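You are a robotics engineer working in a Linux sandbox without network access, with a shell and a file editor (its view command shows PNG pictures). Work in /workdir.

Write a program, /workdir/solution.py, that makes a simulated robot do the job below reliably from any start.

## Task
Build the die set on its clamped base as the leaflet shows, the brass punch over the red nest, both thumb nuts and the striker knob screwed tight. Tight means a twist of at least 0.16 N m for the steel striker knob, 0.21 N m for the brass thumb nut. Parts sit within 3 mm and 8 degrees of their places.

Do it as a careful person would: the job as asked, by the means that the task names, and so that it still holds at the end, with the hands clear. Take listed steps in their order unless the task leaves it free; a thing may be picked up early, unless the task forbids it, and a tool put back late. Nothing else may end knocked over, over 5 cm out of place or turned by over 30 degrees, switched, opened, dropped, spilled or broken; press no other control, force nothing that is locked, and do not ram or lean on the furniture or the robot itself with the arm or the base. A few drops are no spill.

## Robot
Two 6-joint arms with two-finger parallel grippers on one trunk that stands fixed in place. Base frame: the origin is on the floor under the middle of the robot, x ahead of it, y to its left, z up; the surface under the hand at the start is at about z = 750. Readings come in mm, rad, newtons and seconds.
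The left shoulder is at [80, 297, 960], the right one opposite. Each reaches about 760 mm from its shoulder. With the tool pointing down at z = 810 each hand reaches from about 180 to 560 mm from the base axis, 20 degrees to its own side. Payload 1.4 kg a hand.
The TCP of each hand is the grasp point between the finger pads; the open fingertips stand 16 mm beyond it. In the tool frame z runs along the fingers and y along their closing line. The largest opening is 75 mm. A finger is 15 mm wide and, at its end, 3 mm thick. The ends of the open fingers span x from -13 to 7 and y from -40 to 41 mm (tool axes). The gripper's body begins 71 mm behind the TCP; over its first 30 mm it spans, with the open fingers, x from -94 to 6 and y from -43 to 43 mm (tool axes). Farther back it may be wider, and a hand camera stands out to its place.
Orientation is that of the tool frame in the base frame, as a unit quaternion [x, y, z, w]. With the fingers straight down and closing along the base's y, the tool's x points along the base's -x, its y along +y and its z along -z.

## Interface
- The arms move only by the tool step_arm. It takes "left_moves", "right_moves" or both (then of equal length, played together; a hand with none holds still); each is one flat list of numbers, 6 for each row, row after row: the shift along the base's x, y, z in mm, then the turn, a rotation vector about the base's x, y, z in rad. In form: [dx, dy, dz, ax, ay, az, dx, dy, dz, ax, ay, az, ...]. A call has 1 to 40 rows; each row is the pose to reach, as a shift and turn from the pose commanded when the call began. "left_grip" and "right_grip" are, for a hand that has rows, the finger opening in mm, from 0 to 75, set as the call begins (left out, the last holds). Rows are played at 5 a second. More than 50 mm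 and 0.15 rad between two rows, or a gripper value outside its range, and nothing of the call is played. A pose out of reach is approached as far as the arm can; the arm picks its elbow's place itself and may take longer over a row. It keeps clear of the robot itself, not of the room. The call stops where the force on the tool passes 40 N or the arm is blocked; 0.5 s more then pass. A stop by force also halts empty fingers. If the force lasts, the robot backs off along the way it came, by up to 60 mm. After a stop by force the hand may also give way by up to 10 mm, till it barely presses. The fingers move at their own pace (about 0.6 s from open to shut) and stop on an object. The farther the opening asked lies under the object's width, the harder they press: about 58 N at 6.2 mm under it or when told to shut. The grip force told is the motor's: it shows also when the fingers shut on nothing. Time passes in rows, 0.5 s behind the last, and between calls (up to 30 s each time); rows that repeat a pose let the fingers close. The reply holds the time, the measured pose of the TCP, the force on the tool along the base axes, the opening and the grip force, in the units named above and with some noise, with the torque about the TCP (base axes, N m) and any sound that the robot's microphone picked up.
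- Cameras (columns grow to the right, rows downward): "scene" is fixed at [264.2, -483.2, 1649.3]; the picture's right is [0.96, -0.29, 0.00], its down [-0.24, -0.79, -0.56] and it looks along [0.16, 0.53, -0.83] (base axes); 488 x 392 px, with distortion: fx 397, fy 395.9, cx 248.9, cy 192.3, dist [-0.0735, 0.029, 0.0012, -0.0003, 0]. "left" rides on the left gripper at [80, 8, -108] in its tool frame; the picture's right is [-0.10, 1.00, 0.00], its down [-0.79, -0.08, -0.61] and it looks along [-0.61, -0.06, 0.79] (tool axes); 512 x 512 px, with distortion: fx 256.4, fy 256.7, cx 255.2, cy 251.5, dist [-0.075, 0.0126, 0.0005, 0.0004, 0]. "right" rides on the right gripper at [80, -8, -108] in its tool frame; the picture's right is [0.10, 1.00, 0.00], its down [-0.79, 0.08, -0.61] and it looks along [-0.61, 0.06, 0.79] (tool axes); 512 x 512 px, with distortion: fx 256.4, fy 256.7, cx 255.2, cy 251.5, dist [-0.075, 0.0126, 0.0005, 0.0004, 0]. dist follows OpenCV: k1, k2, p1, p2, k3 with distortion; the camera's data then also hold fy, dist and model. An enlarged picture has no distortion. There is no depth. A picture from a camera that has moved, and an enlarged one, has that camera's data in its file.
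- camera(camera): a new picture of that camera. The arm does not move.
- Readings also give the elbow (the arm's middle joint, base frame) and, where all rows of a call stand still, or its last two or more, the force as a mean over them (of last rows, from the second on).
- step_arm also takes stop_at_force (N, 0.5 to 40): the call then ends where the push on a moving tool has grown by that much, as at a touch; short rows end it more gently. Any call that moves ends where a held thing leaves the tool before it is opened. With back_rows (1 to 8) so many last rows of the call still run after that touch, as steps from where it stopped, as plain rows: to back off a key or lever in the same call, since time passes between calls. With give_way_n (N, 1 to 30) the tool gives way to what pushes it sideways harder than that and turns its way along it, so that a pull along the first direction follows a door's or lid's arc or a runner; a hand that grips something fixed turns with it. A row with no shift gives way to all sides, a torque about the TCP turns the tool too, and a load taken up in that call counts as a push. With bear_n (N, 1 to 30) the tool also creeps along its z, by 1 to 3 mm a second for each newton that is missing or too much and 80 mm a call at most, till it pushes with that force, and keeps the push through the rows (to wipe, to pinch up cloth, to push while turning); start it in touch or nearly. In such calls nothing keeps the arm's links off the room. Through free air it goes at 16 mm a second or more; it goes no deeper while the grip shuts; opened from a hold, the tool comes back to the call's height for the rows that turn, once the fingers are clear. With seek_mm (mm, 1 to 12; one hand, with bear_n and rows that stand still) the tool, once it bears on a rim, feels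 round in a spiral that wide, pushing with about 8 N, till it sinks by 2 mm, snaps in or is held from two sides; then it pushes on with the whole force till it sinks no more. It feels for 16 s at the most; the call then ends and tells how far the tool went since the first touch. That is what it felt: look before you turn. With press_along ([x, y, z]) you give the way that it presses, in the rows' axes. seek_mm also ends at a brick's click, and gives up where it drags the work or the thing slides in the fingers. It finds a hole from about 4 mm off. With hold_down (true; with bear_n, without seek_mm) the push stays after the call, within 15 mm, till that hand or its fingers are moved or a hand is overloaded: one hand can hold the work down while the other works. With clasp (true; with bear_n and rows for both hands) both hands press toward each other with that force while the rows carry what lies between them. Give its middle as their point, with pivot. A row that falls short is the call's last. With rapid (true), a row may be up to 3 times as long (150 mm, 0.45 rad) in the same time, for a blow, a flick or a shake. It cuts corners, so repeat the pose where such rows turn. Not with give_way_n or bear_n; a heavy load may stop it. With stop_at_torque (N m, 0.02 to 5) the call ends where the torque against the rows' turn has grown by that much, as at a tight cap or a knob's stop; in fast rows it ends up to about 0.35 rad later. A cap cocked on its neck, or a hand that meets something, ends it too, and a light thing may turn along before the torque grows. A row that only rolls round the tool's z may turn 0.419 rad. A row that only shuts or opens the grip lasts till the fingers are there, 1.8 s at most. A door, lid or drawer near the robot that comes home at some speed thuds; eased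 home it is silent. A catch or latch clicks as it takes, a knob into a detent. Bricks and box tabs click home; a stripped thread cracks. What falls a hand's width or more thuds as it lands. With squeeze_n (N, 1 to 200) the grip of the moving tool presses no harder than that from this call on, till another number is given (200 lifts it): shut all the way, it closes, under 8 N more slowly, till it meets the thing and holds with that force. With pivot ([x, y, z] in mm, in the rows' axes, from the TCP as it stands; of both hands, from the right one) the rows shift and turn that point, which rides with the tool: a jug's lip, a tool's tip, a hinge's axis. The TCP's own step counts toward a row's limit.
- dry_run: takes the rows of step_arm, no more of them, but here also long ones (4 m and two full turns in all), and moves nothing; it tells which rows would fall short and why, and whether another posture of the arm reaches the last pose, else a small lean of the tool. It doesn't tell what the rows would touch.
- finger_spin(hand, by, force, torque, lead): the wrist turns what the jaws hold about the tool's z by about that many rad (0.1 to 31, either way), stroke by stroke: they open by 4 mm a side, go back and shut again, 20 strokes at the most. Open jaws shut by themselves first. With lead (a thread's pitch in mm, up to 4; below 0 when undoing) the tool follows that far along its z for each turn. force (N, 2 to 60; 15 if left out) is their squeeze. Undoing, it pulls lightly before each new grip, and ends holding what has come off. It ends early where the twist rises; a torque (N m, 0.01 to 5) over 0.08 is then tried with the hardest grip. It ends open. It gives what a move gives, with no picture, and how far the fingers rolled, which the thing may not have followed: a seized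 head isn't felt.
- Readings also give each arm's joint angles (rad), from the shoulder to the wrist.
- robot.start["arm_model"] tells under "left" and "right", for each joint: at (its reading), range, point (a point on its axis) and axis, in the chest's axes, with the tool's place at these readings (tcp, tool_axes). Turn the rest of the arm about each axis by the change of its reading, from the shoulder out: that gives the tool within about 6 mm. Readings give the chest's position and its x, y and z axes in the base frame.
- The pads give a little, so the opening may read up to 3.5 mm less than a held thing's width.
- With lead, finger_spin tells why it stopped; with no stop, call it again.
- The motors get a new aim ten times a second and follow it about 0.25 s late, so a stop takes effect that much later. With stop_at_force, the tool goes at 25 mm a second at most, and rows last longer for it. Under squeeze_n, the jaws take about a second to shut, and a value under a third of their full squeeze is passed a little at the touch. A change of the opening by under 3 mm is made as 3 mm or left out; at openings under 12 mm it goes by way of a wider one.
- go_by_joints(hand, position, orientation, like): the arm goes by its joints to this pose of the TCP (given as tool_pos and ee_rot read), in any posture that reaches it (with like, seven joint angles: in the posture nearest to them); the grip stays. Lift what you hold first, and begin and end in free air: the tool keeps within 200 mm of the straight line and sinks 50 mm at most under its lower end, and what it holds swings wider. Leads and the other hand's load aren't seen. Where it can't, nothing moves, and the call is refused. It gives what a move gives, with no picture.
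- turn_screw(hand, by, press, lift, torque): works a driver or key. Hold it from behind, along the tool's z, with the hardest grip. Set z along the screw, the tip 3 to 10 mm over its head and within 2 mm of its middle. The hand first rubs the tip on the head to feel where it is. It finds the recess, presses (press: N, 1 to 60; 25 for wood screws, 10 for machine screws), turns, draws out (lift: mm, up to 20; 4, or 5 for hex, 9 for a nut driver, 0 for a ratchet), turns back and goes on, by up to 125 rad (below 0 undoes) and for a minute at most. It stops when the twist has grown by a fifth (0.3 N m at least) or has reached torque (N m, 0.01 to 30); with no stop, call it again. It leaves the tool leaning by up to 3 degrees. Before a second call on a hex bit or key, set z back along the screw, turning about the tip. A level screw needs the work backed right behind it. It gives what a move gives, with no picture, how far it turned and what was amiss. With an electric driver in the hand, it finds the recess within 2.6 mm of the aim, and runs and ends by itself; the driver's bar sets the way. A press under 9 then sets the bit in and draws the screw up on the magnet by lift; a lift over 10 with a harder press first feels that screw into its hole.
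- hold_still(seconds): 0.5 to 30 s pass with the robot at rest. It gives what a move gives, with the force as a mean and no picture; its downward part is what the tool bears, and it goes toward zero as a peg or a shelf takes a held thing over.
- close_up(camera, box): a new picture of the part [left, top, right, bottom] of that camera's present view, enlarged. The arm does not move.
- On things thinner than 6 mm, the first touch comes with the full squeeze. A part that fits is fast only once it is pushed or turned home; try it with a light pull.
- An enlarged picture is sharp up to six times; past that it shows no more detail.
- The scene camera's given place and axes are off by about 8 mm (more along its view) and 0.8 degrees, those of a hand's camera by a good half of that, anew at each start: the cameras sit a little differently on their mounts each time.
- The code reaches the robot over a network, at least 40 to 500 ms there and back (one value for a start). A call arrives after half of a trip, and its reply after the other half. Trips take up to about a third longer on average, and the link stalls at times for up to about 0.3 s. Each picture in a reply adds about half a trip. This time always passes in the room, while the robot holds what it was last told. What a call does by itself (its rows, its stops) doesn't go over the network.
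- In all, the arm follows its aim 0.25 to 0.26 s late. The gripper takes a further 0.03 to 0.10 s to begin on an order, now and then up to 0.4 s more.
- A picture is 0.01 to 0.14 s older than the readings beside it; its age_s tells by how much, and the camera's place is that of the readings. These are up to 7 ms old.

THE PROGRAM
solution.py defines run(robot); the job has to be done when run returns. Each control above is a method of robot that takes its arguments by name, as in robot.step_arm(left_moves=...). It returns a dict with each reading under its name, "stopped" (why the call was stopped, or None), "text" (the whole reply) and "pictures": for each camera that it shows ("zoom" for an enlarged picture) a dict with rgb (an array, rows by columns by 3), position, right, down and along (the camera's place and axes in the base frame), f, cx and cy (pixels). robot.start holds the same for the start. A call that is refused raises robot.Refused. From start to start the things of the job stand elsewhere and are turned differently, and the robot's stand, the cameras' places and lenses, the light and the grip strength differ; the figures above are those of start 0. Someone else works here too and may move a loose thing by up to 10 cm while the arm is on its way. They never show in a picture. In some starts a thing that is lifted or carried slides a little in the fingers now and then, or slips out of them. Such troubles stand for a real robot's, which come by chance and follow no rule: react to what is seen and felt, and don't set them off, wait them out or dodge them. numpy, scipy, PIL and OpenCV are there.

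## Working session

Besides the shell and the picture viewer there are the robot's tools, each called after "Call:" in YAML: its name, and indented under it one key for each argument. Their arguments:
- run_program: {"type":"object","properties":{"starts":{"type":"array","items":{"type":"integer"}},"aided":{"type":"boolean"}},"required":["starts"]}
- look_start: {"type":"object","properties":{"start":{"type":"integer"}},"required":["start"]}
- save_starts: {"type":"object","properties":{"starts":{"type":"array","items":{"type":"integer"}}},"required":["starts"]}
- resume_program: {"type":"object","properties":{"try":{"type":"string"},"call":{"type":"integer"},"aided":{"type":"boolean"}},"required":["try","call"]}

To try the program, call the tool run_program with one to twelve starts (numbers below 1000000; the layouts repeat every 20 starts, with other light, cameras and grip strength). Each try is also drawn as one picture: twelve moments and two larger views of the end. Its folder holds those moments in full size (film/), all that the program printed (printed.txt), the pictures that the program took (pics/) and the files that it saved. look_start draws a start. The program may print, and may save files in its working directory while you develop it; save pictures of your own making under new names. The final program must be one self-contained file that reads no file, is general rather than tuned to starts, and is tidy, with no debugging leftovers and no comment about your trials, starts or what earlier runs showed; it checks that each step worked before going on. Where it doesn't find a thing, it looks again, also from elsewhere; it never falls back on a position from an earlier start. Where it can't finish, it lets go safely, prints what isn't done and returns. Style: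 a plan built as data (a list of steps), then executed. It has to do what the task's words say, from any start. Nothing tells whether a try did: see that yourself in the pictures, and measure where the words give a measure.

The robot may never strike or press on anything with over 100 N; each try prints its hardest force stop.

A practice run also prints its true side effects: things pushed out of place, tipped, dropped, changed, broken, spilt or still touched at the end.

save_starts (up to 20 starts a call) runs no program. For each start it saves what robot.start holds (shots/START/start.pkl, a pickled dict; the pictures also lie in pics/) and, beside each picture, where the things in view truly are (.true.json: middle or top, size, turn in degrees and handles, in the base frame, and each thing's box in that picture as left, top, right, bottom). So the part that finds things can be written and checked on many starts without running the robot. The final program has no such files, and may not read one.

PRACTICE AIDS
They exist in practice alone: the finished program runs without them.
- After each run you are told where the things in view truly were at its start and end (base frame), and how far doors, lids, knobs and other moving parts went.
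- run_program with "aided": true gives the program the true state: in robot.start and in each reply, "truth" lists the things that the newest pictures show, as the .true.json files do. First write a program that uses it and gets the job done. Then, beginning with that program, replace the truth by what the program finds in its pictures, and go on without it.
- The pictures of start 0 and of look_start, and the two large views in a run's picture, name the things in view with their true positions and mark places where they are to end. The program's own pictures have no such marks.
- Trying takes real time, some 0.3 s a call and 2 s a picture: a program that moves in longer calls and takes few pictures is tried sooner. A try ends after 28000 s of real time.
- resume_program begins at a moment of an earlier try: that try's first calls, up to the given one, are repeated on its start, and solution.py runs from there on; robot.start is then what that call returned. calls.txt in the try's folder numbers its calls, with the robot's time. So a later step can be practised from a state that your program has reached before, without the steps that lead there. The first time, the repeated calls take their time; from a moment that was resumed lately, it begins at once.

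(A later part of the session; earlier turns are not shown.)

View /workdir/tmp/sheet_037_start328.png

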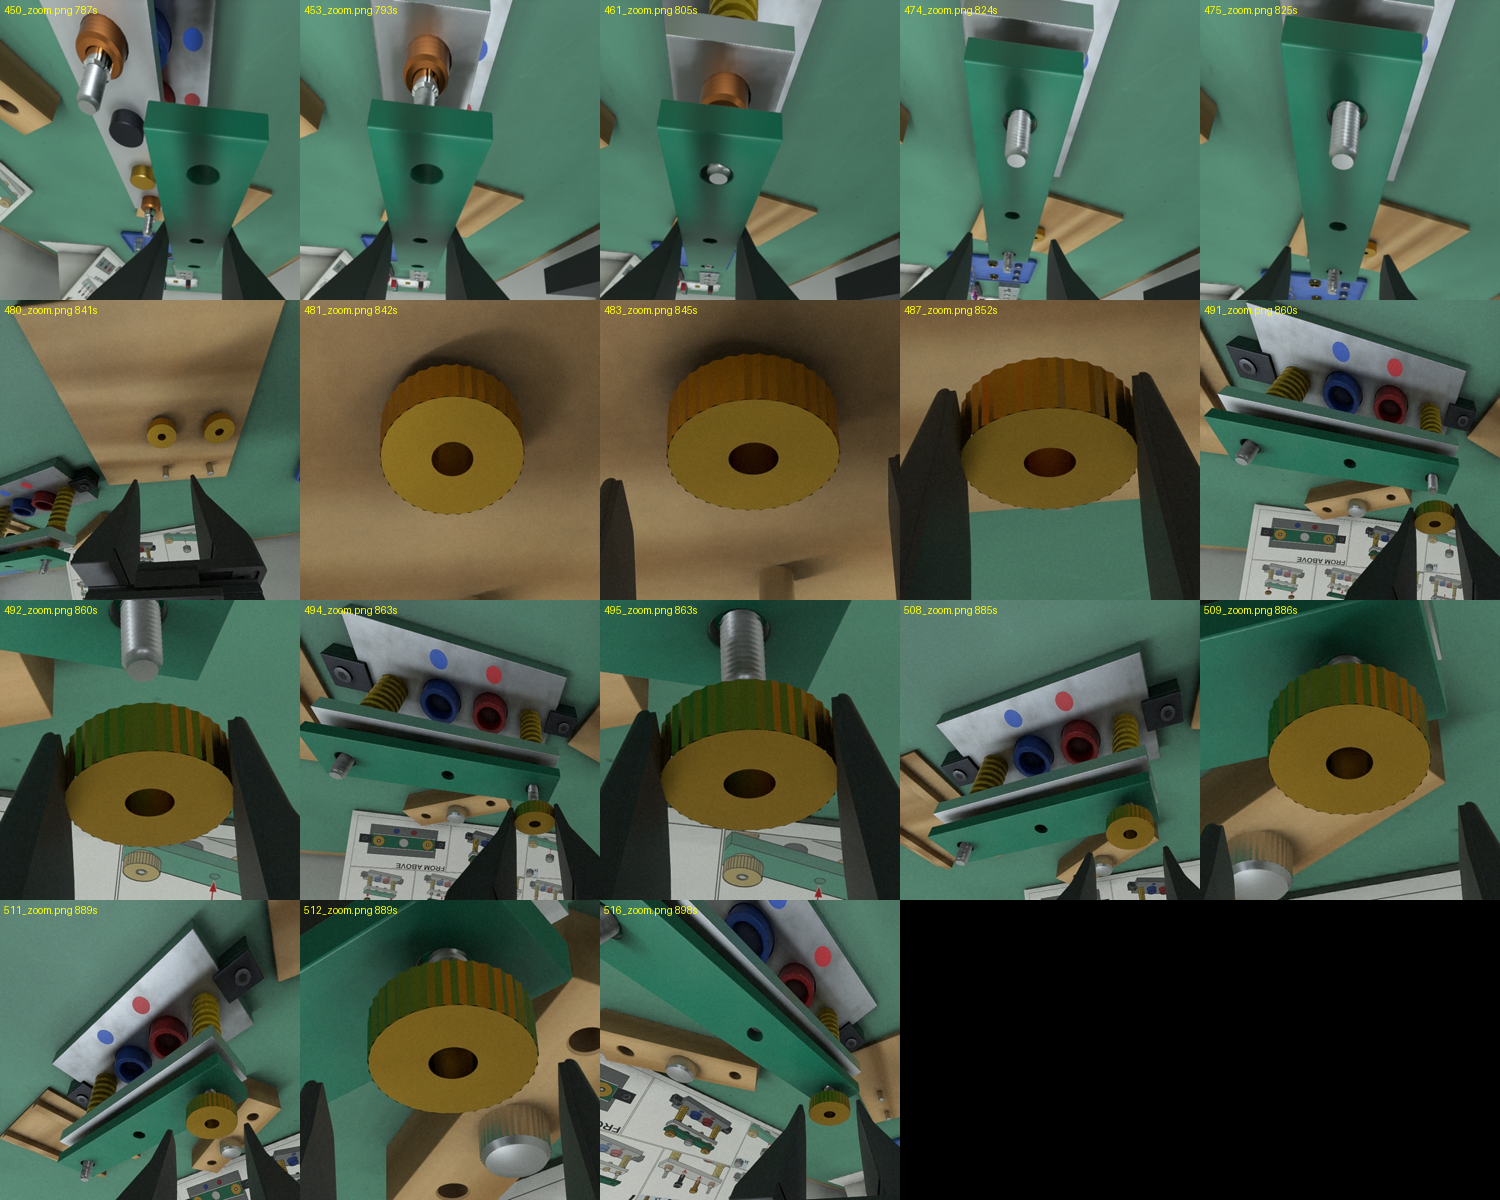

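View /workdir/tmp/sheet_037_start330.png

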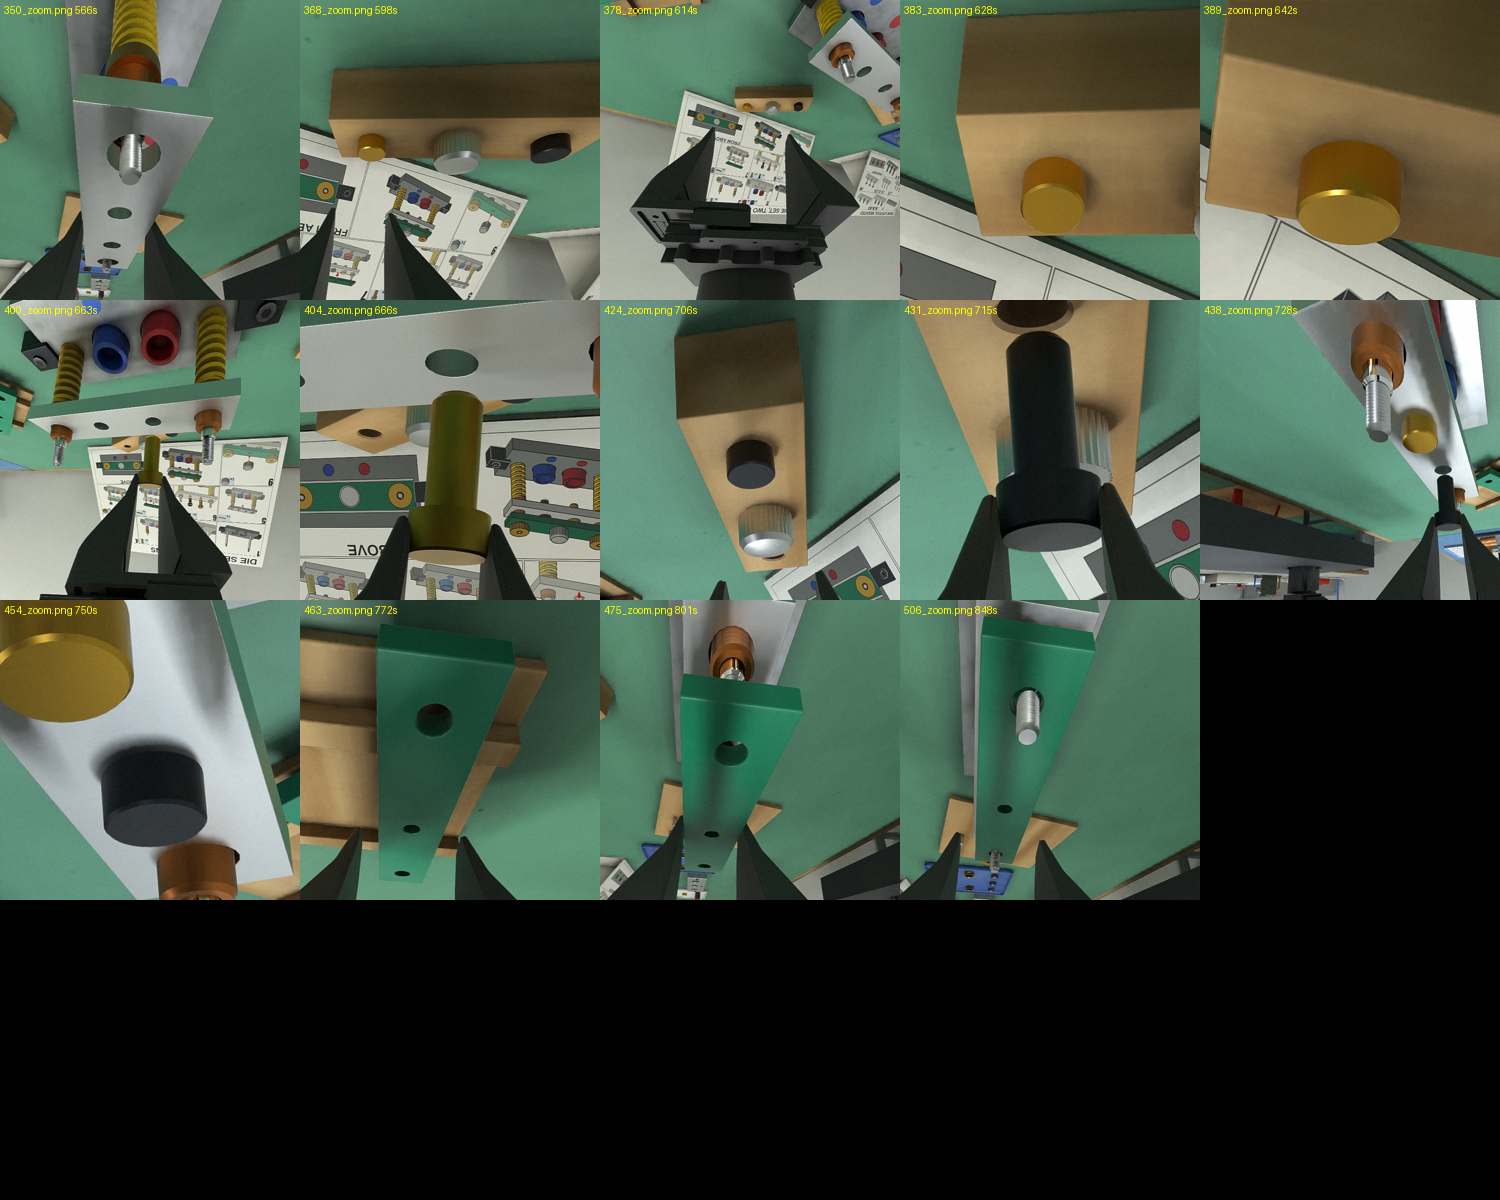

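```bash
cd /workdir && for d in runs/036_* runs/037_*; do cmp -s $d/solution.py solution.py || echo "DIFFERENT $d"; echo "$(basename $d): $(tr '\n' '|' < $d/printed.txt)"; done; sed -n 1826,1926p solution.py
```

```text
036_start312: The die set is built.|
036_start313: The die set is built.|
036_start314: The die set is built.|
036_start315: The die set is built.|
036_start316: The die set is built.|
036_start317: The die set is built.|
036_start318: The die set is built.|
036_start319: The die set is built.|
036_start320: first bush on its spring: the first bush isn't where it was|The die set is built.|
036_start321: silver plate on the bushes: the silver plate slipped out of the fingers|second thumb nut on its post: the second nut isn't where it was|The die set is built.|
036_start322: blue nest in the pocket by the blue dot: the blue nest isn't where it was|brass punch over the red nest: the brass punch and the black punch lie the other way round|The die set is built.|
036_start323: second spring on its post: the second spring slipped out of the fingers|second spring on its post: the second spring isn't where it was|second thumb nut on its post: the second nut slipped out of the fingers|The die set is built.|
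037_start324: The die set is built.|
037_start325: The die set is built.|
037_start326: The die set is built.|
037_start327: black punch over the blue nest: the black punch slipped out of the fingers|The die set is built.|
037_start328: black punch over the blue nest: the black punch slipped out of the fingers|The die set is built.|
037_start329: first thumb nut on its post: the first nut isn't where it was|The die set is built.|
037_start330: second bush on its spring: the second bush isn't where it was|brass punch over the red nest: the brass punch slipped out of the fingers|The die set is built.|
037_start331: The die set is built.|


def tighten(job, name, seat, torque):
    """Turn a part down stroke by stroke till it stops, and then takes well over `torque` twice running."""
    scene, part = job.scene, job.scene[name]

    def axis():
        return seat_pose(job, seat)[:3, 3]

    def hold(tilt, angle=0.0, up=0.0):
        return frame(axis() + UP * (height + up)) @ grip_pose(part, angle, tilt)

    height = np.clip(part.pose[2, 3] - axis()[2], 0, THREAD)
    options = [(free_span(arm, scene, part, hold(tilt), 4), tilt, arm) for arm in job.arms for tilt in range(15, 41, 5)]
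    (low, high), tilt, arm = max(options, key=lambda o: o[0][1] - o[0][0] - 1.5 * abs(o[1] - 20))
    middle = at = (low + high) / 2
    opening, stops = part.width + 10, 0
    go_over(job.use(arm), hold(tilt, at, part.height + 3), opening=opening)
    if stands_right(job, arm, part, seat, height) is None:
        raise Trouble(f"the {name} doesn't show on its thread")
    arm.slide(hold(tilt, at, part.height + 3), opening=opening)
    arm.slide(hold(tilt, at), 25, free=False)
    for stroke in range(40):
        start = high - 15 * stops
        swing_round(arm, axis(), hold(tilt), at, start, 50, opening=opening)
        if stroke % 6 == 0:
            scene.look(arm, scene["base"])
            arm.slide(hold(tilt, start), 25, free=False)
        arm.set_fingers(0, squeeze_n=SQUEEZE if stops else 30)
        if abs(arm.width - part.width) > 5:
            raise Trouble(f"the fingers didn't close on the {name}")
        rate, limit = (10, 1.7 * torque) if stops else (30 if height < 1.5 else 45, torque)
        through = swing_round(arm, axis(), hold(tilt), start, low, rate, PITCH, stop_at_torque=limit)
        at = start + np.degrees(turn_of(arm.tool()[:3, :3] @ hold(tilt, start)[:3, :3].T)[2])
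        arm.set_fingers(opening)
        height = max(0.0, height - PITCH * (start - at) / 360)
        believe_seated(job, part, seat, height)
        stops = 0 if through else 1 if start - at > 35 else stops + 1
        if stops == 3:
            break
    swing_round(arm, axis(), hold(tilt), at, middle, 40, opening=opening + 4)
    arm.slide(shifted(arm.tool(), UP * 25), 30, free=False)
    if not stands_right(job, arm, part, seat) or stops < 3:
        raise Trouble(f"the {name} doesn't come tight on its seat")


# ---------------------------------------------------------------- the plan

Step = namedtuple("Step", "words skill arguments")

RED, BLUE, ONE_POST, OTHER_POST = POCKET_X, -POCKET_X, POST_X, -POST_X  # along the base, toward the red dot
NUT_TORQUE, KNOB_TORQUE = 0.21, 0.16
FIRST_NUT, SECOND_NUT, KNOB = Seat(ONE_POST, 118, (16,)), Seat(OTHER_POST, 118, (16,)), Seat(0, 110, (8,))

PLAN = [
    Step("find the base and the parts", find_all, ()),
    Step("take the measure of the arms", calibrate, ()),
    Step("red nest in the pocket by the red dot", put_in, ("red nest", Seat(RED, 10, (8,)))),
    Step("blue nest in the pocket by the blue dot", put_in, ("blue nest", Seat(BLUE, 10, (8,)))),
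    Step("first spring on its post", put_in, ("first spring", Seat(ONE_POST, 18, (116, 98)))),
    Step("second spring on its post", put_in, ("second spring", Seat(OTHER_POST, 18, (116, 98)))),
    Step("first bush on its spring", put_in, ("first bush", Seat(ONE_POST, 78, (56, 38)))),
    Step("second bush on its spring", put_in, ("second bush", Seat(OTHER_POST, 78, (56, 38)))),
    Step("silver plate on the bushes", put_in, ("silver plate", Seat(0, 86, (48, 22)))),
    Step("brass punch over the red nest", put_in, ("brass punch", Seat(RED, 70, (28,)))),
    Step("black punch over the blue nest", put_in, ("black punch", Seat(BLUE, 70, (28,)))),
    Step("green plate on the posts", put_in, ("green plate", Seat(0, 108, (26, 8)))),
    Step("first thumb nut on its post", start_thread, ("first nut", FIRST_NUT)),
    Step("first thumb nut tight", tighten, ("first nut", FIRST_NUT, NUT_TORQUE)),
    Step("second thumb nut on its post", start_thread, ("second nut", SECOND_NUT)),
    Step("second thumb nut tight", tighten, ("second nut", SECOND_NUT, NUT_TORQUE)),
    Step("striker knob in the green plate", start_thread, ("knob", KNOB)),
    Step("striker knob tight", tighten, ("knob", KNOB, KNOB_TORQUE)),
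]
ATTEMPTS = 9


def carry_out(job, step):
    """Try a step till it works. If the same trouble comes twice running, the part is set down and taken anew;
    if it comes four times running, the step is given up."""
    last, repeats = None, 0
    for _ in range(ATTEMPTS):
        try:
            if repeats:
                recover(job, repeats > 1)
            step.skill(job, *step.arguments)
            return True
        except (Trouble, job.robot.Refused) as trouble:
            print(step.words + ":", *trouble.args)
            last, repeats = trouble.args[:1], 1 + repeats * (trouble.args[:1] == last)
            if repeats == 4:
                break
    return False


def run(robot):
    job = Job(robot)
    left = list(itertools.dropwhile(lambda step: carry_out(job, step), PLAN))
    carry_out(job, Step("hands clear", clear_hands, ()))
    print("Not done: " + "; ".join(step.words for step in left) if left else "The die set is built.")
```

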